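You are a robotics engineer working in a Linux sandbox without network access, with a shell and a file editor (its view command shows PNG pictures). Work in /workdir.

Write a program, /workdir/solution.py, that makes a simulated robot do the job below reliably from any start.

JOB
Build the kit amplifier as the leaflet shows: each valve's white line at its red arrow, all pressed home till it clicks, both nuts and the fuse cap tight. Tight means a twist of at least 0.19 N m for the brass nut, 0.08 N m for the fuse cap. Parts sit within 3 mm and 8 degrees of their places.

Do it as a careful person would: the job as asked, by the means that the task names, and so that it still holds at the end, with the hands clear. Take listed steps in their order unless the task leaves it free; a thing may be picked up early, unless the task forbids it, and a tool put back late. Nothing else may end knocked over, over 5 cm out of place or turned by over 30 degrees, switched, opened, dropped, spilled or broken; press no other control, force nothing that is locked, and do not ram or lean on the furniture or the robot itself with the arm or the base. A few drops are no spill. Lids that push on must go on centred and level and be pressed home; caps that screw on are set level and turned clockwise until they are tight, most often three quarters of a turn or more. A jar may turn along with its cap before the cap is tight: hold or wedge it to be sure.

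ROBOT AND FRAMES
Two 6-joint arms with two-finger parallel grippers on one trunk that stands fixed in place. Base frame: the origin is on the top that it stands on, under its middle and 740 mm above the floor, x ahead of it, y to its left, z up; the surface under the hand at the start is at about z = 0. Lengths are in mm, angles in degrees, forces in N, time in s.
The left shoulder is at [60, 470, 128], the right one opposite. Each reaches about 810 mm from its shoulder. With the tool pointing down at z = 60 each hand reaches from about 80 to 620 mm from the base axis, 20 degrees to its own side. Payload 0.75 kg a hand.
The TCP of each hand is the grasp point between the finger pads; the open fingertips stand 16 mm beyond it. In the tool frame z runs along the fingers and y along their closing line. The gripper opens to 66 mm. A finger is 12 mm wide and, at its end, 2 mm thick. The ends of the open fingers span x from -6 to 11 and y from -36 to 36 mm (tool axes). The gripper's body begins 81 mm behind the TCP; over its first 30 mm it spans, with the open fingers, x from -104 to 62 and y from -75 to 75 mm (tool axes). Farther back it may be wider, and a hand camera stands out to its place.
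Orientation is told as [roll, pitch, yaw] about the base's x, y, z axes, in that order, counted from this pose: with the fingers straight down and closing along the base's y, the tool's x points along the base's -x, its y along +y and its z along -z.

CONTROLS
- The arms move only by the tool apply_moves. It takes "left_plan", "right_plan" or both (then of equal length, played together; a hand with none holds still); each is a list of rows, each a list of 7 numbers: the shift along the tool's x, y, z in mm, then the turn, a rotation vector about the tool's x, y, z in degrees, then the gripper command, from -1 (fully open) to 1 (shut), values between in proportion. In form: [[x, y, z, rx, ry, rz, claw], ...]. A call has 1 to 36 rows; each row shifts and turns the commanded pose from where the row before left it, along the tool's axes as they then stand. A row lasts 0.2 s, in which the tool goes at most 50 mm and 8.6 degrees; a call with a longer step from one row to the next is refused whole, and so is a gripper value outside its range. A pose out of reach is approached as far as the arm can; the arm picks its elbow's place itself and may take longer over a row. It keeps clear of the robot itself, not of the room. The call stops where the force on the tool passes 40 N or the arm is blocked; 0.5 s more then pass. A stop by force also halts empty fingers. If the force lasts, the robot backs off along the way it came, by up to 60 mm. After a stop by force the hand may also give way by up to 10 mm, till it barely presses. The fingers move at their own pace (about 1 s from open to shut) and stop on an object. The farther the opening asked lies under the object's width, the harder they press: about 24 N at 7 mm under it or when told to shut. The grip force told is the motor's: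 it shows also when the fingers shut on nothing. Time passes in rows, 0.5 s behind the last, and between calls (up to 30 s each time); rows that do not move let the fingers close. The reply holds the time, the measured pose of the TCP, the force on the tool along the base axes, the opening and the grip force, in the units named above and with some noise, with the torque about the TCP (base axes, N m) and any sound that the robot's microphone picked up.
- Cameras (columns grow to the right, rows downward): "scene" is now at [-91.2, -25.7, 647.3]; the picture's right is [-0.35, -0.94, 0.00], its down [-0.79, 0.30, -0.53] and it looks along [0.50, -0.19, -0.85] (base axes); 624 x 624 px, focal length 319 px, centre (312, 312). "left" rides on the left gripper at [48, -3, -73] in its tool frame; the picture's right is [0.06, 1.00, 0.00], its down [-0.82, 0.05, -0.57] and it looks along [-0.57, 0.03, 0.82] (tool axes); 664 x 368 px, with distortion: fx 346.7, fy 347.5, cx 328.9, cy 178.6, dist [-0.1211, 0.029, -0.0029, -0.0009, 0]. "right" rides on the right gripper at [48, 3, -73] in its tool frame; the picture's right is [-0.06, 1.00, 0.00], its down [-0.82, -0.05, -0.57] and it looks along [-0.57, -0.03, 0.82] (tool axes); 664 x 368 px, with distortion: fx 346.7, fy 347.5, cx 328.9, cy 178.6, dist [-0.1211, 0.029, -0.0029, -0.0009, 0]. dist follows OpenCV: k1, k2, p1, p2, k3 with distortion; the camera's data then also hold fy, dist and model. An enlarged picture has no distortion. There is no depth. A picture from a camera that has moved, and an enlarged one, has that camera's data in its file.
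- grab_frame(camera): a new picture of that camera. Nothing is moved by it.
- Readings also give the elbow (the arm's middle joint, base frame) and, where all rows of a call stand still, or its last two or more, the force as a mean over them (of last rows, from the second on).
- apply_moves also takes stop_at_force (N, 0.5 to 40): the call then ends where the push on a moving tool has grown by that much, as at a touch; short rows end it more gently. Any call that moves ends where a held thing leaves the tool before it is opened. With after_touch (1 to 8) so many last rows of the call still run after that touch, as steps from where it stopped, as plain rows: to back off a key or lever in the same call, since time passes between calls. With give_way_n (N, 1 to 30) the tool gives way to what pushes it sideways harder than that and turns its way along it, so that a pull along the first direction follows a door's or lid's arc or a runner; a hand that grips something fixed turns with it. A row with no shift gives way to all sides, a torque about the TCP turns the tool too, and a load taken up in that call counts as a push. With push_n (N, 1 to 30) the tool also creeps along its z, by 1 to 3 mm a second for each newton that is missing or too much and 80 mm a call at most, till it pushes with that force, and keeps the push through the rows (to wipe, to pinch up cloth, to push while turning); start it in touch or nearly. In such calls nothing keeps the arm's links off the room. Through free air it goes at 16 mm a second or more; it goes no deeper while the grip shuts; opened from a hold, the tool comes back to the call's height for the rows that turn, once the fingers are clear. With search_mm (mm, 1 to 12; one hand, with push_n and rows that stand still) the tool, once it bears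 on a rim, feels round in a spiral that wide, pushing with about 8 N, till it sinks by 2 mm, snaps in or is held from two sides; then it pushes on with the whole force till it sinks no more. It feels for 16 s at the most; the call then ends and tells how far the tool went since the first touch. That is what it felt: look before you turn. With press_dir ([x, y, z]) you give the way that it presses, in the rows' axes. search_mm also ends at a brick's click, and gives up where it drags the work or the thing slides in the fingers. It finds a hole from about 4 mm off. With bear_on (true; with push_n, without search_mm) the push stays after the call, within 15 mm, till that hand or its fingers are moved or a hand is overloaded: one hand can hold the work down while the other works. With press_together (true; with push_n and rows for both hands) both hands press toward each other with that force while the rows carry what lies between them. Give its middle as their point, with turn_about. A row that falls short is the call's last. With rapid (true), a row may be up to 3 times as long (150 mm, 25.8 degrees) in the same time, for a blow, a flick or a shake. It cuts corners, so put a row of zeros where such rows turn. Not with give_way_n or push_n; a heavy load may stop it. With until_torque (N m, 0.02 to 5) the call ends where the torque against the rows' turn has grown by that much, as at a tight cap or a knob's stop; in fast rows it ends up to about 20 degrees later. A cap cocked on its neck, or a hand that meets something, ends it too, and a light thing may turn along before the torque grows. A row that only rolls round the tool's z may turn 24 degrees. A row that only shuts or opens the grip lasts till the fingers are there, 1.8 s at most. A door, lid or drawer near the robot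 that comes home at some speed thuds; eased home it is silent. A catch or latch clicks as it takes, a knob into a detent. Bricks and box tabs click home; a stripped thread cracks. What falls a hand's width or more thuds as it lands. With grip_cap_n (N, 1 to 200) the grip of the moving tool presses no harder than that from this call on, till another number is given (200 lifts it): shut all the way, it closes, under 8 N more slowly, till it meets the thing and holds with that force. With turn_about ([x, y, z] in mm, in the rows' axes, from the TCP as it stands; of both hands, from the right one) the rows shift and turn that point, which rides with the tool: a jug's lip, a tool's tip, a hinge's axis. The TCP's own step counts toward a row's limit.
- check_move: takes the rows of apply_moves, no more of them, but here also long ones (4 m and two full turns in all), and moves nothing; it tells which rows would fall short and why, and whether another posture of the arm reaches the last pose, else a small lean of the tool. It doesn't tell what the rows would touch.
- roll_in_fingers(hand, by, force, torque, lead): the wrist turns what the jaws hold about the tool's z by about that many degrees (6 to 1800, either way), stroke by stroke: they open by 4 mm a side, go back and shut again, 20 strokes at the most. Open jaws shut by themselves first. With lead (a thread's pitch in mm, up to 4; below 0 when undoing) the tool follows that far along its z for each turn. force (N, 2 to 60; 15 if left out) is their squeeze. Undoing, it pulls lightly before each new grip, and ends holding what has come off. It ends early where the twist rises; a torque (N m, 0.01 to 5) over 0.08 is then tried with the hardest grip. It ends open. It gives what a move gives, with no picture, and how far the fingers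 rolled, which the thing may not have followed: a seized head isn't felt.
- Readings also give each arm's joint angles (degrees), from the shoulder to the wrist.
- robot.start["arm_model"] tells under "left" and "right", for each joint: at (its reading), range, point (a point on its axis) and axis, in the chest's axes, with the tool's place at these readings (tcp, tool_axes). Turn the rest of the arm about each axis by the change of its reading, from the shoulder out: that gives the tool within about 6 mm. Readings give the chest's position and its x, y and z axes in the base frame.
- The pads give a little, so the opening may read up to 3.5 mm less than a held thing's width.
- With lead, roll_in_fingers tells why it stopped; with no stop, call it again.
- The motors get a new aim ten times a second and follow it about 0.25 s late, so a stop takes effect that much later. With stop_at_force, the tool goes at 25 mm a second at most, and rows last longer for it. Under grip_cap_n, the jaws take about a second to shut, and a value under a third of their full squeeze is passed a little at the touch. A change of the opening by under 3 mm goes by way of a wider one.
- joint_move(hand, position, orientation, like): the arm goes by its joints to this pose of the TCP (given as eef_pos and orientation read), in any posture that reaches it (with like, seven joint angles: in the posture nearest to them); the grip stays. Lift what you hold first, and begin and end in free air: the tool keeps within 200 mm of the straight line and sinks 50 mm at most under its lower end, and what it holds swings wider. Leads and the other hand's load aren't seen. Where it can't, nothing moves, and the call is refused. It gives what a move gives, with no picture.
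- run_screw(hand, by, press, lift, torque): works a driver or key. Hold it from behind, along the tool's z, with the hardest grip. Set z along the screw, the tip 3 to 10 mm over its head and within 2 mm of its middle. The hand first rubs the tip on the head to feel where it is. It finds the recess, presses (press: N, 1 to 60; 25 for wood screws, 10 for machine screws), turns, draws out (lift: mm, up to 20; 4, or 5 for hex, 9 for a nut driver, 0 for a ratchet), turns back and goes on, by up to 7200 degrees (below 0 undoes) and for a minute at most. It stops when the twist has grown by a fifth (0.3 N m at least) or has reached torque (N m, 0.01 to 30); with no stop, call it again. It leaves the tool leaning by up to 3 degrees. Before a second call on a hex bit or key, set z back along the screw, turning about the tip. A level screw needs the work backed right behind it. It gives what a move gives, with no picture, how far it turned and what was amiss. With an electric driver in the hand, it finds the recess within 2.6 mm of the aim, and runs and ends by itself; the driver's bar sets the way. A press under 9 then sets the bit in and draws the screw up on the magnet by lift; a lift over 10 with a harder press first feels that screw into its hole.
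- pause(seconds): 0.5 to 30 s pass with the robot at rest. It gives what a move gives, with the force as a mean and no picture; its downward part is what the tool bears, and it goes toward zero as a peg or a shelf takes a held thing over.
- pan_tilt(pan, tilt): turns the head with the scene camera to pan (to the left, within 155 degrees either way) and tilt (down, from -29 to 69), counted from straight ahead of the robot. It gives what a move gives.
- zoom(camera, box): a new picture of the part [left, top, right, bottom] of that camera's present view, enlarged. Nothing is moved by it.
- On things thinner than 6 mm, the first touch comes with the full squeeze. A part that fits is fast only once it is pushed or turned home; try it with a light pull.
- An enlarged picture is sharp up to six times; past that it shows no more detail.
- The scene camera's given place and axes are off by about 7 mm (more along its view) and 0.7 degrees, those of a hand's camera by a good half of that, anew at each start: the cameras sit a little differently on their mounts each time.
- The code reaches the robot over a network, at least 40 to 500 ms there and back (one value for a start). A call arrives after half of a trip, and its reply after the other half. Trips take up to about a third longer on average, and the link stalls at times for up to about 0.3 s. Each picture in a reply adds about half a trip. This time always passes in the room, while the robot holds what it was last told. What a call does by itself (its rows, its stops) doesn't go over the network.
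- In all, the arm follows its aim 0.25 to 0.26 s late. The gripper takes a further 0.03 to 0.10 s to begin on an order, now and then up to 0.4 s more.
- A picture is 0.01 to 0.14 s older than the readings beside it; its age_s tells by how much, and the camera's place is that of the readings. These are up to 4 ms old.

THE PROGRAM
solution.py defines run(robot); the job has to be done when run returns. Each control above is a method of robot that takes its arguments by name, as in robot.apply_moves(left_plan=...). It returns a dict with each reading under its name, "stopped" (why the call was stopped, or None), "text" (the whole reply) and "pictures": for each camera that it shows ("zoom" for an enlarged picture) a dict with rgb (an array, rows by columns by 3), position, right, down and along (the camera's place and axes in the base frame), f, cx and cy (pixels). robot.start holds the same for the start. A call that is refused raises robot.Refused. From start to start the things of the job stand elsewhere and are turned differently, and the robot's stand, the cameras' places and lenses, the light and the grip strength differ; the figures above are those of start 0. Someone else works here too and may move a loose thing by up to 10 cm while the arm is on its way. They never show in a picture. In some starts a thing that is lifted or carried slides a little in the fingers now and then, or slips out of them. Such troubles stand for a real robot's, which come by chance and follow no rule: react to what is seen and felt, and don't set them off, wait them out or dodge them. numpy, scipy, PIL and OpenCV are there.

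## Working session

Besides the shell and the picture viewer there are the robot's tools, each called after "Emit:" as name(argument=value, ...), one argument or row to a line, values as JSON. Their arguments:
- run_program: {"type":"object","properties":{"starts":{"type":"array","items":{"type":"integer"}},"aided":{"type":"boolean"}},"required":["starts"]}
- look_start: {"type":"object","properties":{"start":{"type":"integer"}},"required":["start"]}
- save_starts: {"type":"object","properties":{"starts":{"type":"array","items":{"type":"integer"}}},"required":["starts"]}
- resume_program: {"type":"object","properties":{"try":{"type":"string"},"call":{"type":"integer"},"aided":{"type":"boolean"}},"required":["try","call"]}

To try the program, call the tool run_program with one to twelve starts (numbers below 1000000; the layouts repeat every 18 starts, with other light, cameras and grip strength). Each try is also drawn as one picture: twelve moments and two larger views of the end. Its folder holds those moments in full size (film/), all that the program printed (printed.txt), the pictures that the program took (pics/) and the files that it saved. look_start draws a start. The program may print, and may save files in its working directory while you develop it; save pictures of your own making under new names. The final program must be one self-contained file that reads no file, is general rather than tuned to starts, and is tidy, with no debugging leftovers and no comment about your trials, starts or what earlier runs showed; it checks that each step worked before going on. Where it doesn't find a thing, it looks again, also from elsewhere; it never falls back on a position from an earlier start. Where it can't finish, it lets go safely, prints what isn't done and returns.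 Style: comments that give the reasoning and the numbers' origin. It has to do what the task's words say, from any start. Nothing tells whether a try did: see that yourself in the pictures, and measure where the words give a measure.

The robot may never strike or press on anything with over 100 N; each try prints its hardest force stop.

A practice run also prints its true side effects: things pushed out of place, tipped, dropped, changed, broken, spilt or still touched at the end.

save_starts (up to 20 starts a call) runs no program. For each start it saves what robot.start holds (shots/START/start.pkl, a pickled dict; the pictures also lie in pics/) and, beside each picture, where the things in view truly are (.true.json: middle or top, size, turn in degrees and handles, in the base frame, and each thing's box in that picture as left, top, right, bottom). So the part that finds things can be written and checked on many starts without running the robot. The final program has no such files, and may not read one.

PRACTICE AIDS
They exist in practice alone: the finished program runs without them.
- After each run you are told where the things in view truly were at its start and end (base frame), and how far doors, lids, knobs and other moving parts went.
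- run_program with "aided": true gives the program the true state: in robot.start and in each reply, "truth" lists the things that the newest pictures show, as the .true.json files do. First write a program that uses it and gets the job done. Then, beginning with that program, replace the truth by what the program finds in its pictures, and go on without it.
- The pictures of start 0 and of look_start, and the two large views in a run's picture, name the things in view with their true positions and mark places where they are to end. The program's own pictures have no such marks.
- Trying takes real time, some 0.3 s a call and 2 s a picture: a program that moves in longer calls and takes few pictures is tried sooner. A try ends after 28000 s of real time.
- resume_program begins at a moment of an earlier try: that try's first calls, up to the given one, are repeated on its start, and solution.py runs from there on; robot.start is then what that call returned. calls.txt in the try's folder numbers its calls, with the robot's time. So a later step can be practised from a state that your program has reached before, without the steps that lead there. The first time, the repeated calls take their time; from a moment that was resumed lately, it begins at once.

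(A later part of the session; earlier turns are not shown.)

```bash
cd /workdir && cat src/75_handling.py dev/hooks.py dev/only.py dev/pv.py
```

```text
# ---------------------------------------------------------------------------------------------
# Taking, showing, plugging in and screwing down
# ---------------------------------------------------------------------------------------------

# The samples of an enlarged picture share the shape's own errors, so a spread has to be ten
# times tighter to keep its weight against them.
ENLARGED = 0.1
LATCHED = CAPACITOR, RECTIFIER, SMALL_VALVE, SHIELD, POWER_VALVE, JEWEL, KNOB
# How far a part goes down its thread, the thread's pitch, and the twist in N m to stop at: a
# third and more above what counts as tight.
THREADS = {NUT: (5.6, 1.0, 0.27), FUSE_CAP: (4.0, 2.0, 0.13)}


class Handler:
    """What one arm does with parts."""

    def __init__(self, bench, arm):
        self.bench, self.arm = bench, arm

    @property
    def held(self):
        return self.arm.pose @ self.arm.hold

    def tool_for(self, pose):
        return pose @ inverse(self.arm.hold)

    def close_look(self, part, pose, spread, reach, camera=None):
        """An enlarged picture of a part that should be within reach mm of a pose, and its fit."""
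        view = self.bench.look(camera or self.arm.name, put(pose, part.kind.points), reach + 4)
        return view, recognised(view, part.kind, pose, spread, self.bench.solids(part), reach)

    @staticmethod
    def follow_pointer(view, seen):
        """Turns a knob's pose to its pointer; returns whether that showed."""
        degrees = pointer_turn(view, seen.pose) if seen.kind is KNOB else None
        if degrees is not None:
            seen.pose = seen.pose @ turn(2, degrees)
        return degrees is not None

    # Taking

    def locate(self, part):
        """Looks at a loose part from close by; returns whether it lies much as was thought."""
        bench, kind = self.bench, part.kind
        spread = (6, 6, 0.5, 0.2, 0.2, 0.1) if part.upright else (4, 4, 4, 4, 4, 0.1)
        view, seen = self.close_look(part, part.pose, ENLARGED * np.array(spread), 12)
        if seen.score < (0.5 if kind in (FUSE_CAP, KNOB, NUT, JEWEL) and part.upright else 0.33):
            bench.loose.remove(part)
            zone = np.repeat(part.centre[:2], 2) + (-120, 120, -120, 120)
            if not bench.adopt([bench.look(self.arm.name)], {kind: 1}, zone) and seen.score > 0.2:
                bench.lookalikes.append(part)
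            raise Trouble(f"the {kind.name} is not where it was seen")
        if not part.upright:
            seen.pose = rested(kind, seen.pose, view.eye, bench.supports())
        part.marked |= self.follow_pointer(view, seen)
        change = untwist(inverse(part.pose) @ seen.pose)
        part.pose = seen.pose
        return length(change[:3]) < 7 and length(change[3:]) < 10

    def pick(self, part, grasp, opening):
        """Takes a part up. Returns False, hands empty, if its grasp has to be chosen anew."""
        bench, arm, kind = self.bench, self.arm, part.kind
        bench.take_turn(arm)
        arm.set_opening(opening)
        bench.travel(arm, backed(part.pose @ grasp, standoff(kind, grasp)))
        if not self.locate(part):
            return False
        tool = part.pose @ grasp
        arm.line(backed(tool, standoff(kind, grasp) - 7), 8)
        arm.settle(backed(tool, standoff(kind, grasp) - 7), 1.3)
        arm.line(tool, 6)
        arm.settle(tool, 1.0)
        arm.jaws(0)
        # The pads centre the part between them; along and across them it stays where it was.
        miss = untwist(inverse(tool) @ arm.pose)
        arm.load, arm.hold = part, shift(-miss[0], 0, -miss[2]) @ inverse(grasp)
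        self.feel_hold()
        arm.line(lifted(arm.pose, 25), 6)
        self.check_hold()
        return True

    def holds(self):
        """The pads give by up to 3.5 mm; a part that is caught askew reads wider."""
        arm = self.arm
        return -5 < arm.width - girth(arm.load.kind, inverse(arm.hold)) < 6 and arm.width > 2

    def feel_hold(self):
        if not self.holds():
            raise Trouble(f"the fingers do not hold the {self.arm.load.kind.name}")

    def hold_spread(self, loose):
        """The covariance of a held part's pose. Between flat pads it can slide along x and z and
        swing about y, but little else."""
        about = inverse(self.arm.hold) @ shift(z=8)
        _, slopes = derivative(lambda x: untwist(about @ twist(x) @ inverse(about)), np.zeros(6))
        spread = ENLARGED * (np.array([3, 0.8, 1.5, 0.7, 4, 0.3]) + np.repeat([loose, 0], 3))
        return slopes @ np.diag(spread ** 2) @ slopes.T

    def check_hold(self):
        """Sees how the part lies in the fingers: it may have slid."""
        self.feel_hold()
        arm, part = self.arm, self.arm.load
        view, seen = self.close_look(part, self.held, self.hold_spread(0), 7)
        if seen.score > 0.3:
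            part.marked |= self.follow_pointer(view, seen)
            arm.hold = inverse(arm.pose) @ seen.pose

    def find_line(self):
        """Turns a valve before the scene camera till two views agree on its white line.

        A gleam on the base looks like the line, but doesn't turn with the valve.
        """
        bench, arm, part = self.bench, self.arm, self.arm.load
        poses = shift(260, np.sign(arm.shoulder[1]) * 230, 190) @ SPINS
        facings = np.array([heading(put(inverse(pose), bench.overview.eye)) for pose in poses])
        costs = bench.strain(arm, self.tool_for(poses))
        costs += abs(joints(arm.shoulder, self.tool_for(poses))[:, 5] - arm.q[5]) / 100
        contrasts, guess, part.marked = np.zeros((0, 360)), 270 if part.marked else None, False
        while np.isfinite(costs).any():
            if guess is None:
                unseen = np.isnan(contrasts).all(0)
                wanted = -(unseen & (abs(wrap(DEGREES - facings[:, None])) < 45)).sum(1) / 10
            else:
                wanted = (wrap(facings - guess) / 15) ** 2
            k = np.nanargmin(costs + wanted)
            costs[abs(wrap(facings - facings[k])) < 25] = np.inf
            bench.travel(arm, self.tool_for(poses[k]))
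            self.feel_hold()
            view, seen = self.close_look(part, self.held, self.hold_spread(2), 8, "scene")
            if seen.score > 0.25:
                contrasts = np.vstack([contrasts, line_contrast(view, part.kind, seen.pose)])
                guess, confirmed = agreed_line(contrasts)
                if confirmed:
                    arm.hold, part.marked = arm.hold @ turn(2, guess + 90), True
                    return

    # Putting down

    def lower(self, pose, height, step, touching=True):
        self.arm.line(self.tool_for(lifted(pose, height)), step, touching)

    def hover(self, pose, height, within):
        """Brings the held part's foot to rest over a pose."""
        self.lower(pose, height, 5, touching=False)
        self.arm.settle(self.tool_for(lifted(pose, height)), within, self.arm.hold[:3, 3])

    def let_go(self, opening):
        """Opens before anything else moves: the latches give way to a light pull."""
        arm = self.arm
        distance = standoff(arm.load.kind, inverse(arm.hold))
        arm.jaws(opening)
        arm.load = None
        arm.line(backed(arm.pose, distance), 9)

    def set_down(self, pose):
        bench, arm, part = self.bench, self.arm, self.arm.load
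        bench.travel(arm, self.tool_for(lifted(pose, 15)))
        self.check_hold()
        opening = Planner(bench, part.kind).table(arm, pose, inverse(arm.hold)[None, None], 15, part)[1]
        self.hover(pose, 4, 1.5)
        # The arm is soft: aiming 3 mm too low rests the part with a few newtons.
        self.lower(pose, -3, 1.7)
        self.feel_hold()
        part.pose = shift(*(self.held - pose)[:2, 3]) @ pose
        part.laid_out |= not part.upright
        self.let_go(max(opening[0, 0], arm.width + 8))

    # Mounting

    def sight_chassis(self):
        """The chassis as this hand sees it from where it is."""
        bench, arm = self.bench, self.arm
        view = bench.look(arm.name)
        hiding = [arm.load.kind.solid(self.held)] if arm.load else []
        for wide in (False, True):
            fit = bench.fit_chassis(view, wide, learn=False, hiding=hiding)
            if fit.sound and length(untwist(inverse(bench.chassis) @ fit.pose)[:3]) < 12:
                return fit.pose
        raise Trouble("the chassis is not where it was seen")

    def insert(self, seat, place):
        """Lowers the held part over each rim and presses it home; returns whether it got there.

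        A straight descent is gentlest. Only a part that catches on a rim is felt into its hole.
        """
        def height():
            return (self.held - seat)[2, 3]

        arm, latched = self.arm, place.kind in LATCHED
        arm.sounds.clear()
        for rim in place.rims:
            if arm.synced:
                self.hover(seat, rim + 4, 0.4)
                self.lower(seat, max(rim - 7, 0), 1.5)
            if height() > rim - 3 and "snap" not in arm.sounds:
                arm.press(8, 2, search_mm=5)
        if arm.synced and "snap" not in arm.sounds:
            self.lower(seat, -2, 3)
        for force in (10, 16) if latched else (5,):
            if "snap" not in arm.sounds:
                arm.press(force)
        self.check_hold()
        return arm.sounds[-1:] == ["snap"] if latched else height() < 3 and lean(self.held) < 7

    def mount(self, place):
        bench, arm, part, kind = self.bench, self.arm, self.arm.load, place.kind
        grasps = (SPINS @ inverse(arm.hold))[None]
        costs, openings = Planner(bench, kind).at_place(arm, place, grasps, part)
        k = 0 if kind in KEYED else costs.argmin()
        clear = place.rims[0] + 10
        bench.travel(arm, self.tool_for(lifted(bench.chassis @ place.seat @ SPINS[k], clear)))
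        # A key that doesn't find its slot is tried a little to either side.
        for aside in (0, 0, 6, -6):
            self.check_hold()
            seat = self.sight_chassis() @ place.seat @ SPINS[k] @ turn(2, aside)
            if self.insert(seat, place):
                break
            self.lower(seat, clear, 5)
            arm.sync()
        else:
            raise Trouble(f"the {kind.name} does not go home")
        part.seat = place.seat
        bench.loose.remove(part)
        bench.mounted.append(part)
        self.let_go(max(openings[0, k], arm.width + 6))
        bench.fit_chassis(bench.look(arm.name))

    def tighten(self, part, grasp, span, opening):
        """Screws a part down, stroke by stroke, till two grips running meet the twist."""
        bench, arm = self.bench, self.arm
        travel, pitch, torque = THREADS[part.kind]
        bench.take_turn(arm)
        arm.set_opening(opening)
        bench.travel(arm, backed(bench.chassis @ part.seat @ grasp, standoff(part.kind, grasp)))
        start = self.sight_chassis() @ part.seat
        turned, firm = 0.0, 0
        while firm < 2:
            if turned > 360 * (travel / pitch + 3):
                raise Trouble(f"the {part.kind.name} does not get tight")
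            pose = lifted(start, -min(pitch * turned / 360, travel))
            arm.line(pose @ grasp, 8)
            arm.settle(pose @ grasp, 0.6)
            arm.jaws(0)
            if abs(arm.width - girth(part.kind, grasp)) > 5:
                raise Trouble(f"the fingers miss the {part.kind.name}")
            # A stop takes effect 0.25 s late, so the last turn is slow, in one call a grip.
            left = 360 * (travel / pitch - 1) - turned
            degrees = np.arange(0, min(span, left) + 1, 20) if left > 60 else np.arange(0, min(span, 130) + 1, 4)
            path = np.array([arm.reach(lifted(pose, -1 - pitch * d / 360) @ turn(2, -d) @ grasp) for d in degrees])
            stopped = arm.follow(path, touching=True, until_torque=torque)["stopped"]
            gone = degrees[abs(path - arm.q).sum(1).argmin()]
            turned += gone
            firm = 0 if not stopped else firm + 1 if gone < 25 else 1
            arm.jaws(opening)
            arm.sync()
            if firm < 2:
                arm.follow(np.array([arm.reach(pose @ turn(2, -d) @ grasp)
                                     for d in np.linspace(gone, 0, int(gone / 20) + 2)]))
        arm.line(backed(arm.pose, standoff(part.kind, grasp)), 9)
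        part.seat = lifted(part.seat, -travel)
import pickle, time, traceback, sys, os, inspect
np.set_printoptions(precision=1, suppress=True, linewidth=220)
START=int(os.getcwd().split('start')[-1]) if 'start' in os.path.basename(os.getcwd()) else -1
LOG=open('log.txt','w')
def log(*a): print('%6.1f'%SPY.t,'#%d'%SPY.n,*a,file=LOG,flush=True)
TN={TRANSFORMER:'output transformer',CAPACITOR:'plug-in capacitor'}
class Spy:
    """dev only: logs every call"""
    def __init__(s, robot):
        s._r=robot; s.start=robot.start; s.Refused=robot.Refused; s.log=[]; s.n=0; s.truth=robot.start.get('truth') or []; s.t=0; s.pics=[]; s.bench=None
    def __getattr__(s, name):
        def call(**kw):
            try: r=getattr(s._r,name)(**kw)
            except s.Refused as e: log('REFUSED',name,str(e)[:200]); raise
            s.n+=1; s.t=r.get('t',s.t)
            if r.get('pictures'): s.truth=r.get('truth') or []
            s.log.append(dict(n=s.n,name=name,kw=kw,by=[f.f_code.co_name for f in frames()][:7],r={k:v for k,v in r.items() if k not in('pictures','truth','text')}))
            extra=[l.split('; the commanded')[0] for l in r['text'].split('\n') if not l.startswith(('t:','left_','right_','chest','head pan','left joints','right joints','taken')) and 'it has an f' not in l and l.strip()]
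            if extra and name not in('grab_frame','zoom'): log('      [%s]'%name,' | '.join(extra))
            return r
        return call
def frames():
    f=sys._getframe(2)
    while f: yield f; f=f.f_back
def true_of(kind,near):
    c=[t for t in SPY.truth if t['name']==TN.get(kind,kind.name)]
    t=min(c,key=lambda t:length(np.array(t['centre'])-near),default=None)
    return t if t and length(np.array(t['centre'])-near)<120 else None
def world():
    """true frame -> my frame, by the chassis"""
    c=[t for t in SPY.truth if 'chassis' in t['name']]
    if c: SPY.W=SPY.bench.chassis@inverse(shift(*c[0]['centre'][:2])@turn(2,c[0]['yaw']))
    return getattr(SPY,'W',np.eye(4))
def vs_truth(kind,pose):
    W=world(); c=put(pose,kind.middle); t=true_of(kind,put(inverse(W),c))
    if not t: return 'no truth'
    return 'true-mine %s yaw %.0f tilt %s z %s'%(put(W,t['centre'])-c,wrap(t['yaw']+heading(W[:,0])-heading(pose[:,0])),t.get('tilt'),t.get('foot_top_z'))
def hook(cls,name,before=None,after=None):
    f=getattr(cls,name)
    def g(self,*a,**k):
        x=before(self,*a,**k) if before else None
        r=f(self,*a,**k)
        if after: after(self,r,x,*a,**k)
        return r
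    g.__code__=g.__code__.replace(co_name='_'); setattr(cls,name,g)
def keep_view(b,v,x,pic,cam):
    by=[f.f_code.co_name for f in frames() if f.f_code.co_name not in('_','look','close_look')]
    SPY.pics.append(dict(n=SPY.n,t=SPY.t,p={**{k:q for k,q in pic.items() if k!='rgb'},'png':cv2.imencode('.webp',pic['rgb'],[cv2.IMWRITE_WEBP_QUALITY,95])[1]},cam=cam,pose=v.pose,tag=by[0],by=by[:4],chassis=b.chassis,tool={a.name:(a.pose,a.width) for a in b.arms},truth=SPY.truth,
        parts=[(KINDS.index(p.kind),p.pose,p in b.mounted) for p in b.parts()]))
hook(Bench,'view',after=keep_view)
def looked(h,r,x,part,pose,spread,reach,camera=None):
    v,seen=r; p=SPY.pics[-1]; p.update(kind=KINDS.index(part.kind),guess=pose,spread=spread,seen=seen.pose,score=seen.score)
    d=untwist(inverse(h.arm.pose)@seen.pose@shift(*part.kind.middle))[:3]-untwist(inverse(h.arm.pose)@pose@shift(*part.kind.middle))[:3]
    log('   look',p['tag'],'%.2f'%seen.score,'moved(tool)',d,'turn %.1f'%angle(pose[:3,2],seen.pose[:3,2]),'w',h.arm.width,vs_truth(part.kind,seen.pose))
hook(Handler,'close_look',after=looked)
hook(Bench,'fit_chassis',before=lambda b,*a,**k:b.chassis,after=lambda b,f,x,v,*a,**k:log('   chassis',v.camera,'sup %.2f hits %d'%(f.support,f.hits),untwist(inverse(x)@f.pose),'' if f.sound else 'UNSOUND',a,k.get('learn','')))
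hook(Handler,'pick',before=lambda h,p,g,o:log('PICK',p.kind.name,h.arm.name,'at',p.centre,'lean %.0f'%lean(p.pose),'tilt %.0f'%angle(g[:3,2],-EZ),'open',o,'score %.2f'%p.score))
hook(Handler,'set_down',before=lambda h,p:(log('SET DOWN',p[:3,3]),h.arm.load)[1],after=lambda h,r,p,pose:h.close_look(p,p.pose,ENLARGED*np.array([6,6,.5,.2,.2,.1]),8) if EXTRA else None)
def mounted(h,r,p,place):
    h.bench.parts(); log('   mounted',vs_truth(p.kind,p.pose),'likeness %.2f'%likeness([LASTVIEW[0]],p.kind,p.pose,h.bench.solids(p)))
LASTVIEW=[None]; hook(Bench,'look',after=lambda b,v,x,*a,**k:LASTVIEW.__setitem__(0,v))
hook(Handler,'mount',before=lambda h,pl:(log('MOUNT',pl.kind.name,pl.seat[:2,3]),h.arm.load)[1],after=mounted)
SEAT=[None]
def state(a,tag):
    r=a.reply; n=a.name
    log('    ',tag,untwist(inverse(SEAT[0])@a.pose@a.hold) if a.load and SEAT[0] is not None else '','F',r.get(n+'_mean force',r[n+'_wrist_force']),r[n+'_moment'],'w',a.width,'' if a.synced else 'unsynced')
hook(Handler,'insert',before=lambda h,s,pl:SEAT.__setitem__(0,s),after=lambda h,r,x,s,pl:(log('   inserted',r,h.arm.sounds,'tool lean %.0f'%angle(h.arm.pose[:3,2],-EZ)),SEAT.__setitem__(0,None)))
hook(Handler,'hover',before=lambda h,*a:SPY.n,after=lambda h,r,n,*a:state(h.arm,'hover(%d)'%(SPY.n-n)) if SEAT[0] is not None else None)
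hook(Handler,'lower',after=lambda h,r,x,p,ht,st,touching=True:state(h.arm,'lower %.0f'%ht) if touching else None)
hook(Arm,'press',after=lambda a,r,x,f,*aa,**k:state(a,'press %d %s'%(f,k or '')))
hook(Handler,'find_line',after=lambda h,r,x:log('   line',h.arm.load.marked))
_agreed=agreed_line
def agreed_line(c):
    r=_agreed(c); log('     contrast max %.0f at %d ->'%(np.nanmax(c[-1]),np.nanargmax(c[-1])) if np.isfinite(c[-1]).any() else 'nan',r); return r
def turned(a,r,q0,path,**k):
    if 'until_torque' in k: log('    stroke',len(path),'q7 %.0f -> %.0f'%(q0[5],a.q[5]),'M',r[a.name+'_moment'],'F',r[a.name+'_wrist_force'],'w',a.width,'off',(a.pose-a.pose_at(path[0]))[:3,3])
hook(Arm,'follow',before=lambda a,*x,**k:a.q,after=lambda a,r,q0,path,*x,**k:turned(a,r,q0,path,**k))
hook(Handler,'tighten',before=lambda h,p,g,s,o:log('TIGHTEN',p.kind.name,h.arm.name,'span',s,'open',o,'tilt %.0f'%angle(g[:3,2],-EZ)),after=lambda h,r,x,p,*a:(h.bench.parts(),h.bench.look(h.arm.name),log('   tightened',vs_truth(p.kind,p.pose))) if EXTRA else None)
hook(Bench,'survey',before=lambda b:log('SURVEY'),after=lambda b,r,x:log('   missing',[k.name for k in b.missing()],'racks',len(b.racks),'leaflets',len(b.leaflets),'fallen',[p.kind.name for p in b.loose if not p.upright],'min score %.2f'%min([p.score for p in b.loose]+[1])))
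hook(Bench,'search',before=lambda b,k:log('SEARCH',k.name))
hook(Job,'recover',before=lambda j,s:log('RECOVER',repr(sys.exc_info()[1]),[f.name for f in traceback.extract_tb(sys.exc_info()[2]) if f.name!='_']))
hook(Bench,'__init__',after=lambda b,r,x,robot:setattr(SPY,'bench',b))
EXTRA=True; ONLY={}
_steps=steps
def steps():
    return [s for i,s in enumerate(_steps()) if i in ONLY.get(START,range(99))]
_run=run
def run(robot):
    global SPY
    SPY=Spy(robot); T=time.time(); C=time.process_time()
    try: _run(SPY)
    except Exception: traceback.print_exc(file=sys.stdout); traceback.print_exc(file=LOG)
    try:
        b=SPY.bench; b.look('scene',put(b.chassis,rectangle(-150,150,-95,95,80,30)[:,:3]),30)
        for p in b.mounted: log('END',p.kind.name,vs_truth(p.kind,b.chassis@p.seat))
    except Exception: traceback.print_exc(file=LOG)
    pickle.dump(SPY.log,open('calls.pkl','wb')); pickle.dump(SPY.pics,open('pics.pkl','wb')); print('real %.0f cpu %.0f sim %.0f calls %d'%(time.time()-T,time.process_time()-C,SPY.t,SPY.n))
ONLY={9:[0,1],10:[2,3,6],13:[4,5],14:[7,8,9,10]}
"""pv.py RUN n n n : montage of logged pictures with the fits drawn"""
import sys; sys.path[:0]=['/workdir/dev']
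from data import *
def load(run): return pickle.load(open('/workdir/runs/%s/pics.pkl'%run,'rb'))
def pview(p):
    pic=dict(p['p']); pic['rgb']=cv2.imdecode(pic['png'],1); v=mkview(pic,p['cam'],p['pose'])
    for name,(pose,w) in p['tool'].items():
        if p['cam'] in('scene',name):
            for h in hand_pieces(w)[:None if p['cam']=='scene' else 2]: v.cover(put(pose,corners(h)))
    return v
def render(p,dots=True):
    v=pview(p); img=v.rgb.copy()
    if dots:
        cs,_=cv2.findContours(v.covered,cv2.RETR_LIST,cv2.CHAIN_APPROX_SIMPLE); cv2.drawContours(img,cs,-1,(0,120,255),1)
        if 'seen' in p:
            k=KINDS[p['kind']]
            for pose,col in((p['guess'],(255,0,255)),(p['seen'],(0,255,0))):
                px,_=in_picture(v,moved(pose,k.outline(put(inverse(pose),v.eye))))
                for q in px[v.shows(px,0)]: cv2.circle(img,tuple(map(int,q.round())),1,col,-1)
        else: img=draw(v,moved(p['chassis'],chassis_outline(put(inverse(p['chassis']),v.eye))),img)
    cv2.putText(img,'%d %s'%(p['n'],p['tag']),(5,15),0,.5,(255,255,0),1); return img
if __name__=='__main__':
    P=load(sys.argv[1]); dots=not os.environ.get('RAW'); ims=[render([p for p in P if p['n']==int(n)][-1],dots) for n in sys.argv[2:]]
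    mont(ims,'/workdir/tmp/v.png',min(len(ims),int(os.environ.get('COLS',2))),float(os.environ.get('SC',1)))
```

```bash
cd /workdir && cat src/60_bench.py src/50_room.py
```

```text
# ---------------------------------------------------------------------------------------------
# The bench: what is known to be where, and how to find out
# ---------------------------------------------------------------------------------------------

# The table within reach of the arms: x from, x to, y from, y to.
TABLE = (-60, 640, -680, 500)
AZIMUTHS = np.arange(0, 360, 10)
SPINS = np.array([turn(2, azimuth) for azimuth in AZIMUTHS])


def pointing_down(at, yaw=0.0, pitch=0.0):
    return shift(*at) @ turn(2, yaw) @ turn(1, pitch) @ TOOL_DOWN


def robot_solids():
    """The flange of the head's pole, and each arm's plate, base and the box behind it."""
    solids = [Solid(np.eye(4), 35, 52)]
    for y in (-470, 470):
        solids += [Solid(shift(60, y), 12, 99), Solid(shift(60, y), 100, 72),
                   Solid(shift(-70, y), 65, half=(65, 60))]
    return solids


class Bench:
    """The robot and its map of the table."""

    def __init__(self, robot):
        self.robot, self.calibration = robot, Calibration()
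        self.arms = [Arm(robot, name, self.calibration) for name in ("left", "right")]
        self.loose, self.mounted, self.lookalikes = [], [], []
        self.racks, self.leaflets = [], []
        # A wall may stand on the right, out of the pictures: it is taken to be as near as the
        # arm's base and the parts allow.
        self.wall = -590.0
        self.overview = self.mosaic = self.clutter = None

    @property
    def chassis(self):
        return self.calibration.chassis()

    def supports(self):
        return ([shape.solid(pose) for shape, pose in self.racks]
                + [LEAFLET.solid(pose) for pose in self.leaflets]
                + [Solid(self.chassis, PLATE + 1, half=(162, 97))] + robot_solids())

    def parts(self, but=None):
        for part in self.mounted:
            part.pose = self.chassis @ part.seat
        return [part for part in self.loose + self.mounted + self.lookalikes if part is not but]

    def solids(self, but=None):
        """All that hides things."""
        return self.supports() + [part.solid for part in self.parts(but)]

    def obstacles(self, but=None):
        """All that a hand must keep off. The robot itself gives its pole a wide berth."""
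        fittings = ([(at, PLATE + height, radius) for at, radius, height, _, _ in SOCKETS]
                    + [(at, 108, 3) for at in STUDS] + [(at, 63.5, 3) for at in SHAFTS]
                    + [(LAMP, 61, 4.6), (FUSE_HOLDER, 68, 7)])
        return (self.solids(but) + [Solid(self.chassis @ shift(*at), *size) for at, *size in fittings]
                + [Solid(np.eye(4), 700, 26), Solid(np.eye(4), 40, 60),
                   Solid(shift(300, self.wall - 50), 900, half=(700, 50))])

    # Looking

    def look(self, camera, points=None, margin=12):
        """A picture with the hands masked; enlarged about some points, if those are given."""
        if points is None:
            view = self.view(self.robot.grab_frame(camera=camera)["pictures"][camera], camera)
        else:
            whole = self.overview
            if camera != "scene":
                whole = View(self.robot.start["pictures"][camera], camera)
                whole.joints = self.calibration.arms[camera].q
            whole.pose = self.calibration.camera(whole)
            pixels, scale = whole.project(points), whole.scale(points.mean(0))
            half = np.maximum(np.ptp(pixels, axis=0) / 2 + margin * scale, 32 * scale)
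            half = whole.size * np.clip((half / whole.size).max(), 1 / 12, 1 / 2)
            middle = np.clip((pixels.min(0) + pixels.max(0)) / 2, half, whole.size - half)
            view = self.view(self.zoom(camera, *middle - half, *middle + half), camera)
        return view

    def zoom(self, camera, *box):
        return self.robot.zoom(camera=camera, box=[*map(float, box)])["pictures"]["zoom"]

    def view(self, picture, camera):
        view = View(picture, camera)
        for arm in self.arms:
            if camera == arm.name:
                view.joints = arm.joints_at(view.stated @ inverse(arm.mount))
            if camera in ("scene", arm.name):
                for piece in hand_pieces(arm.width)[:None if camera == "scene" else 2]:
                    view.cover(put(arm.pose, corners(piece)))
        view.pose = self.calibration.camera(view)
        return view

    def fit_chassis(self, view, wide=False, learn=True, hiding=()):
        """Fits the chassis to a view; if that holds, the calibration learns from it."""
        def outline(view, pose):
            rows = chassis_outline(put(inverse(pose), view.eye))
            return unhidden(np.column_stack([put(pose, rows[:, :3]), rows]), view.eye, hiding)[:, 3:]

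        hiding = [*hiding, *(part.solid for part in self.parts() if part in self.mounted)]
        slopes, noise, expected = self.calibration.apparent(view)
        if not learn:
            expected = expected + np.diag([1.5, 1.5, 0.5, 0.1, 0.1, 0.3]) ** 2
        start = self.chassis
        if wide:
            # Before calibration a hand's camera points wrong by up to 10 degrees, about any axis.
            edges = EdgeMap(view, 2, 1.0)
            poses = [start @ turn(2, yaw) for yaw in (-6, -3, 0, 3, 6)]
            (_, offset), start = max(((edges.best(moved(pose, outline(view, pose)), 70), pose)
                                      for pose in poses), key=lambda entry: entry[0][0])
            swing = np.r_[0, 0, 0, np.degrees(offset[::-1] / view.focal * (-1, 1)), 0]
            start = view.pose @ twist(swing) @ inverse(view.pose) @ start
        fit = Fit([view], outline, self.chassis, expected, (8, 6, 4, 3, 2, 2)[0 if wide else 1:], start)
        fit.sound = fit.support > 0.45 and fit.hits > 25
        if learn and fit.sound:
            self.calibration.learn(view, fit, slopes, noise)
        return fit

    def find_chassis(self):
        self.overview = self.look("scene")
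        for rough in [self.chassis] * bool(self.racks) + chassis_candidates(self.overview):
            self.calibration.free_chassis(rough)
            plate = put(rough, rectangle(-150, 150, -95, 95, PLATE, 30)[:, :3])
            if self.fit_chassis(self.look("scene", plate, 25), wide=True).sound:
                return
        raise Trouble("the chassis is not to be seen")

    def calibrate(self):
        """Each hand looks at the chassis from five sides, high above all that stands about."""
        for arm in self.arms:
            higher = lifted(arm.pose, max(230 - arm.pose[2, 3], 0))
            stops = [q for q in map(arm.solve, (higher, self.home(arm))) if q is not None]
            arm.sync()
            arm.follow(arm.sweep(*stops))
        self.robot.pan_tilt(pan=0, tilt=60)
        self.find_chassis()
        for arm in self.arms:
            middle, good = self.chassis[:3, 3], 0
            for aside, pitch, height, back in ((0, 0, 220, 90), (60, 0, 190, 70), (0, -25, 190, 110),
                                               (-60, 0, 190, 70), (0, 15, 200, 70)):
                yaw = heading(middle - arm.shoulder) + aside
                way = (middle - put(turn(2, yaw), back * EX) - arm.shoulder) * (1, 1, 0)
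                at = arm.shoulder * (1, 1, 0) + unit(way) * min(length(way), 470) + height * EZ
                q = arm.solve(pointing_down(at, yaw, pitch))
                if q is not None:
                    arm.sync()
                    arm.follow(arm.sweep(q))
                    good += self.fit_chassis(self.look(arm.name), wide=good < 3).sound
            arm.follow(arm.sweep(arm.reach(self.home(arm))))
            if good < 3:
                raise Trouble(f"the {arm.name} hand's camera does not make out the chassis")

    def survey(self):
        """Maps the table from eight enlarged pictures of the scene camera, joined into one."""
        for arm in self.arms:
            self.park(arm)
        self.find_chassis()
        side = int(0.48 * self.overview.focal[0])
        tiles = [[self.zoom("scene", x, y, x + side, y + side) for x in 312 + side * np.arange(-2, 2)]
                 for y in (322 - side, 322)]
        joined = np.vstack([np.hstack([tile["rgb"] for tile in row]) for row in tiles])
        self.mosaic = self.view({**tiles[0][0], "rgb": joined}, "scene")
        self.overview.pose = self.mosaic.pose
        if not self.racks:
            self.map_furniture()
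        self.map_parts()

    def map_furniture(self):
        for _ in range(2):
            pose = find_furniture([self.overview, self.mosaic], LEAFLET, range(-24, 25, 2),
                                  (380, 710, -500, 930), self.supports()[:-7])
            self.leaflets += [pose] * (pose is not None)
        for rack in RACKS:
            pose = find_furniture([self.mosaic], rack, range(-6, 7, 2), TABLE, self.supports()[:-7])
            self.racks += [(rack, pose)] * (pose is not None)

    def map_parts(self):
        """Forgets the parts that are no longer where they were, and finds all that are missing."""
        view = self.mosaic
        for part in list(self.loose):
            hiding = in_the_way(self.solids(part), view, part.kind, part.pose)
            shown = unhidden(put(part.pose, part.kind.points), view.eye, hiding)
            in_sight = view.shows(view.project(shown)).sum() > 0.5 * len(part.kind.points)
            if in_sight and recognised(view, part.kind, part.pose, STANDING, hiding, 2).score < 0.35:
                self.loose.remove(part)
        self.adopt([view], self.missing(), TABLE)
        plate = Solid(self.chassis, PLATE, half=(150, 95))
        self.adopt([view], self.missing(), np.c_[plate.low, plate.high][:2].ravel(), PLATE)
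        # Edges that no known thing explains may be those of something low, like another kit's parts.
        plain = view.without(self.solids())
        plain.covered = cv2.dilate(plain.covered, np.ones((9, 9)))
        edges = np.clip((view.slopes - 3) / 6, 0, 1) * (plain.covered == 0)
        self.clutter = cv2.GaussianBlur(edges.astype(np.float32), (0, 0), 3 * view.scale(300 * EX))

    def missing(self):
        have = [part.kind for part in self.loose + self.mounted]
        return {kind: kind.count - have.count(kind) for kind in KINDS if have.count(kind) < kind.count}

    def adopt(self, views, wanted, zone, level=0.0):
        found = find_parts(views, wanted, zone, self.supports(), self.racks, self.parts(), level)
        self.loose += found
        self.wall = min([self.wall] + [part.centre[1] - 95 for part in found])
        return found

    def cluttered(self, points):
        """How much unexplained detail the scene camera saw at some points, from 0 to 1."""
        return self.mosaic.sample(self.mosaic.project(points), self.clutter)[..., 0]

    def in_sight(self, view, points):
        """Which points a view shows."""
        shown = view.shows(view.project(points))
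        for solid in self.solids():
            shown &= ~solid.hides(points, view.eye)
        return shown

    def search(self, kind):
        """Looks for a part with the hands' cameras: first where the scene camera can't see."""
        x, y = np.meshgrid(np.arange(*TABLE[:2], 20), np.arange(*TABLE[2:], 20))
        spots = np.stack([x.ravel(), y.ravel(), 0.0 * x.ravel() + 10], 1)
        far = np.min([length(spots - arm.shoulder) for arm in self.arms], 0)
        free = np.min([solid.gap(spots) for solid in self.supports()], 0) > 12
        order = np.argsort(far + 1000 * self.in_sight(self.mosaic, spots))
        spots = spots[order][(free & (far < 660))[order]]
        while len(spots):
            near = length(spots - spots[0]) < 70
            middle = spots[near].mean(0)
            view = self.look_from_above(middle)
            if view is not None:
                zone = np.repeat(middle[:2], 2) + (-130, 130, -130, 130)
                if self.adopt([view], {kind: 1}, zone):
                    return
                near = (length(spots - middle) < 110) & self.in_sight(view, spots)
            near[0] = True
            spots = spots[~near]
        raise Trouble(f"no {kind.name} is to be found")

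    def look_from_above(self, point):
        """A hand's picture of a point from 230 mm away; None if no hand has a clear view."""
        arm = min(self.arms, key=lambda arm: length(arm.shoulder - point))
        # The camera looks between the fingers at this point of the tool frame.
        aim = put(arm.mount, 230 * unit(np.array([0, -0.2, 1])))
        tilts = np.array([turn(1, tilt) for tilt in (0, 20, -20, 40)])
        tools = (shift(*point) @ SPINS[::3, None, None] @ tilts[:, None] @ SPINS[::3] @ TOOL_DOWN
                 @ shift(*-aim)).reshape(-1, 4, 4)
        eyes = (tools @ arm.mount)[:, :3, 3]
        costs = self.strain(arm, tools) + 8 * (1 - unit(eyes - point)[:, 2])
        hand = np.vstack([BODY_POINTS, finger_points(OPENING)])
        for k in np.argsort(costs)[:min(np.isfinite(costs).sum(), 100)]:
            if (len(unhidden(point[None], eyes[k], self.supports()))
                    and clearances(self.obstacles(), tools[k:k + 1], hand) > 15):
                self.take_turn(arm)
                arm.set_opening(OPENING)
                self.travel(arm, tools[k])
                return self.look(arm.name)
        return None

    # Moving about

    def strain(self, arm, tools):
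        """What a posture costs: nothing with all joints well within their ranges, infinity beyond.

        The elbow has the widest margin, since the joints jitter when the arm is nearly straight.
        """
        q = joints(arm.shoulder, tools) - self.calibration.offsets(arm.name, np.zeros(6))
        low, high = q - JOINT_LOW, JOINT_HIGH - q
        cramped = np.maximum(1 - np.minimum(low / (20, 20, 45, 30, 20, 20), high / 15), 0)
        cost = cramped ** 2 @ (4, 4, 7, 4, 4, 2) + (q[..., 3] / 60) ** 2
        possible = (np.minimum(low, high) > 3).all(-1) & (arm.elbow_y(q) > self.wall + 35)
        return np.where(possible, cost, np.inf)

    @staticmethod
    def home(arm):
        """Where a hand waits: out of the other's way and of the scene camera's view of the table."""
        return pointing_down((300, arm.shoulder[1], 280))

    def park(self, arm):
        if length(arm.pose[:3, 3] - self.home(arm)[:3, 3]) > 60:
            self.travel(arm, self.home(arm))

    def take_turn(self, arm):
        for other in self.arms:
            if other is not arm:
                self.park(other)

    def travel(self, arm, goal):
        """Takes a hand, and what it holds, through free air to a pose."""
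        width = arm.width if arm.load else max(arm.width, (1 - arm.claw) * OPENING / 2)
        points = [BODY_POINTS, finger_points(width)]
        if arm.load:
            points.append(put(arm.hold, arm.load.kind.points))
        arm.sync()
        stops = route(arm, goal, self.obstacles(arm.load), np.vstack(points), self.wall)
        arm.follow(arm.sweep(*stops))


# ---------------------------------------------------------------------------------------------
# Keeping clear of things
# ---------------------------------------------------------------------------------------------

AMPLE = 20.0


def clearances(solids, poses, points):
    """For each pose, how near its points come to the table or a solid (AMPLE at the most)."""
    poses = np.asarray(poses)
    placed = points @ poses[:, :3, :3].transpose(0, 2, 1) + poses[:, None, :3, 3]
    least = np.minimum(placed[..., 2].min(1), AMPLE)
    owner, placed = np.repeat(np.arange(len(poses)), len(points)), placed.reshape(-1, 3)
    low, high = placed.min(0) - AMPLE, placed.max(0) + AMPLE
    for solid in solids:
        if (solid.low < high).all() and (solid.high > low).all():
            near = np.flatnonzero(placed[:, 2] < solid.high[2] + AMPLE)
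            for axis in range(2):
                along = placed[near, axis]
                near = near[(along > solid.low[axis] - AMPLE) & (along < solid.high[axis] + AMPLE)]
            np.minimum.at(least, owner[near], solid.gap(placed[near]))
    return least


def route(arm, goal, solids, points, wall):
    """Joint angles to pass on the way to a tool pose: up, across and down, as low as is clear.

    It keeps 12 mm from the solids, though near its ends it need be no clearer than they are.
    Long ways pass over the tallest loose part (108 mm), in case one has been moved unseen.
    """
    def overhead(pose, level):
        """Raises the lowest point to a level. The hand leans about that point: toward the
        shoulder when it is too far off, away from it when the arm would fold too tightly."""
        lowest = min(put(pose, points), key=lambda point: point[2])
        stops, rise = [], level - lowest[2]
        axis = unit(np.cross(EZ, arm.shoulder - lowest))
        for step in np.diff(np.r_[0:rise:25, max(rise, 0)]):
            pose, lowest = lifted(pose, step), lowest + step * EZ
            for _ in range(20):
                q = arm.solve(pose)
                if q is not None and q[2] > 30 and arm.elbow_y(q) > wall + 36:
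                    stops.append(q)
                    break
                sense = -1.5 if joints(arm.shoulder, pose)[2] > 80 else 1
                pose = shift(*lowest) @ twist(np.r_[0, 0, 0, sense * axis]) @ shift(*-lowest) @ pose
        return stops

    def shortfall(stops):
        path = [arm.q]
        for a, b in zip([arm.q] + stops, stops):
            count = int(abs(b - a) @ (0.6, 0.6, 0.5, 0.3, 0.3, 0.12)) + 1
            path += [a + (b - a) * (k + 1) / count for k in range(count)]
        poses = np.array([arm.pose_at(q) for q in path])
        gaps = np.minimum(clearances(solids, poses, points), arm.elbow_y(np.array(path)) - wall - 23)
        away = length(poses[:, None, :3, 3] - poses[[0, -1], :3, 3])
        return (np.minimum((gaps[[0, -1]] - 1 + 0.05 * away).min(1), 12) - gaps).max()

    start, end, options = arm.pose, arm.reach(goal), []
    near = length(goal[:3, 3] - start[:3, 3]) < 70
    for tucked in (False, True):
        for level in (0, 90, 125, 170, 215, 280)[0 if near else 2:]:
            ups, downs = overhead(start, level), overhead(goal, level)[::-1] + [end]
            middle = []
            if tucked:
                # The arm folds before it swings round, which keeps it off the far things.
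                folded = np.array([0, -15, 95, 0, 95, 0])
                middle = [folded + q * (1, 0, 0, 0, 0, 1) for q in ([arm.q, *ups][-1], downs[0])]
            options.append((shortfall(ups + middle + downs), ups + middle + downs))
            if options[-1][0] <= 0:
                return options[-1][1]
    missing, stops = min(options, key=lambda option: option[0])
    if missing > 8:
        raise Trouble("no clear way")
    return stops
```

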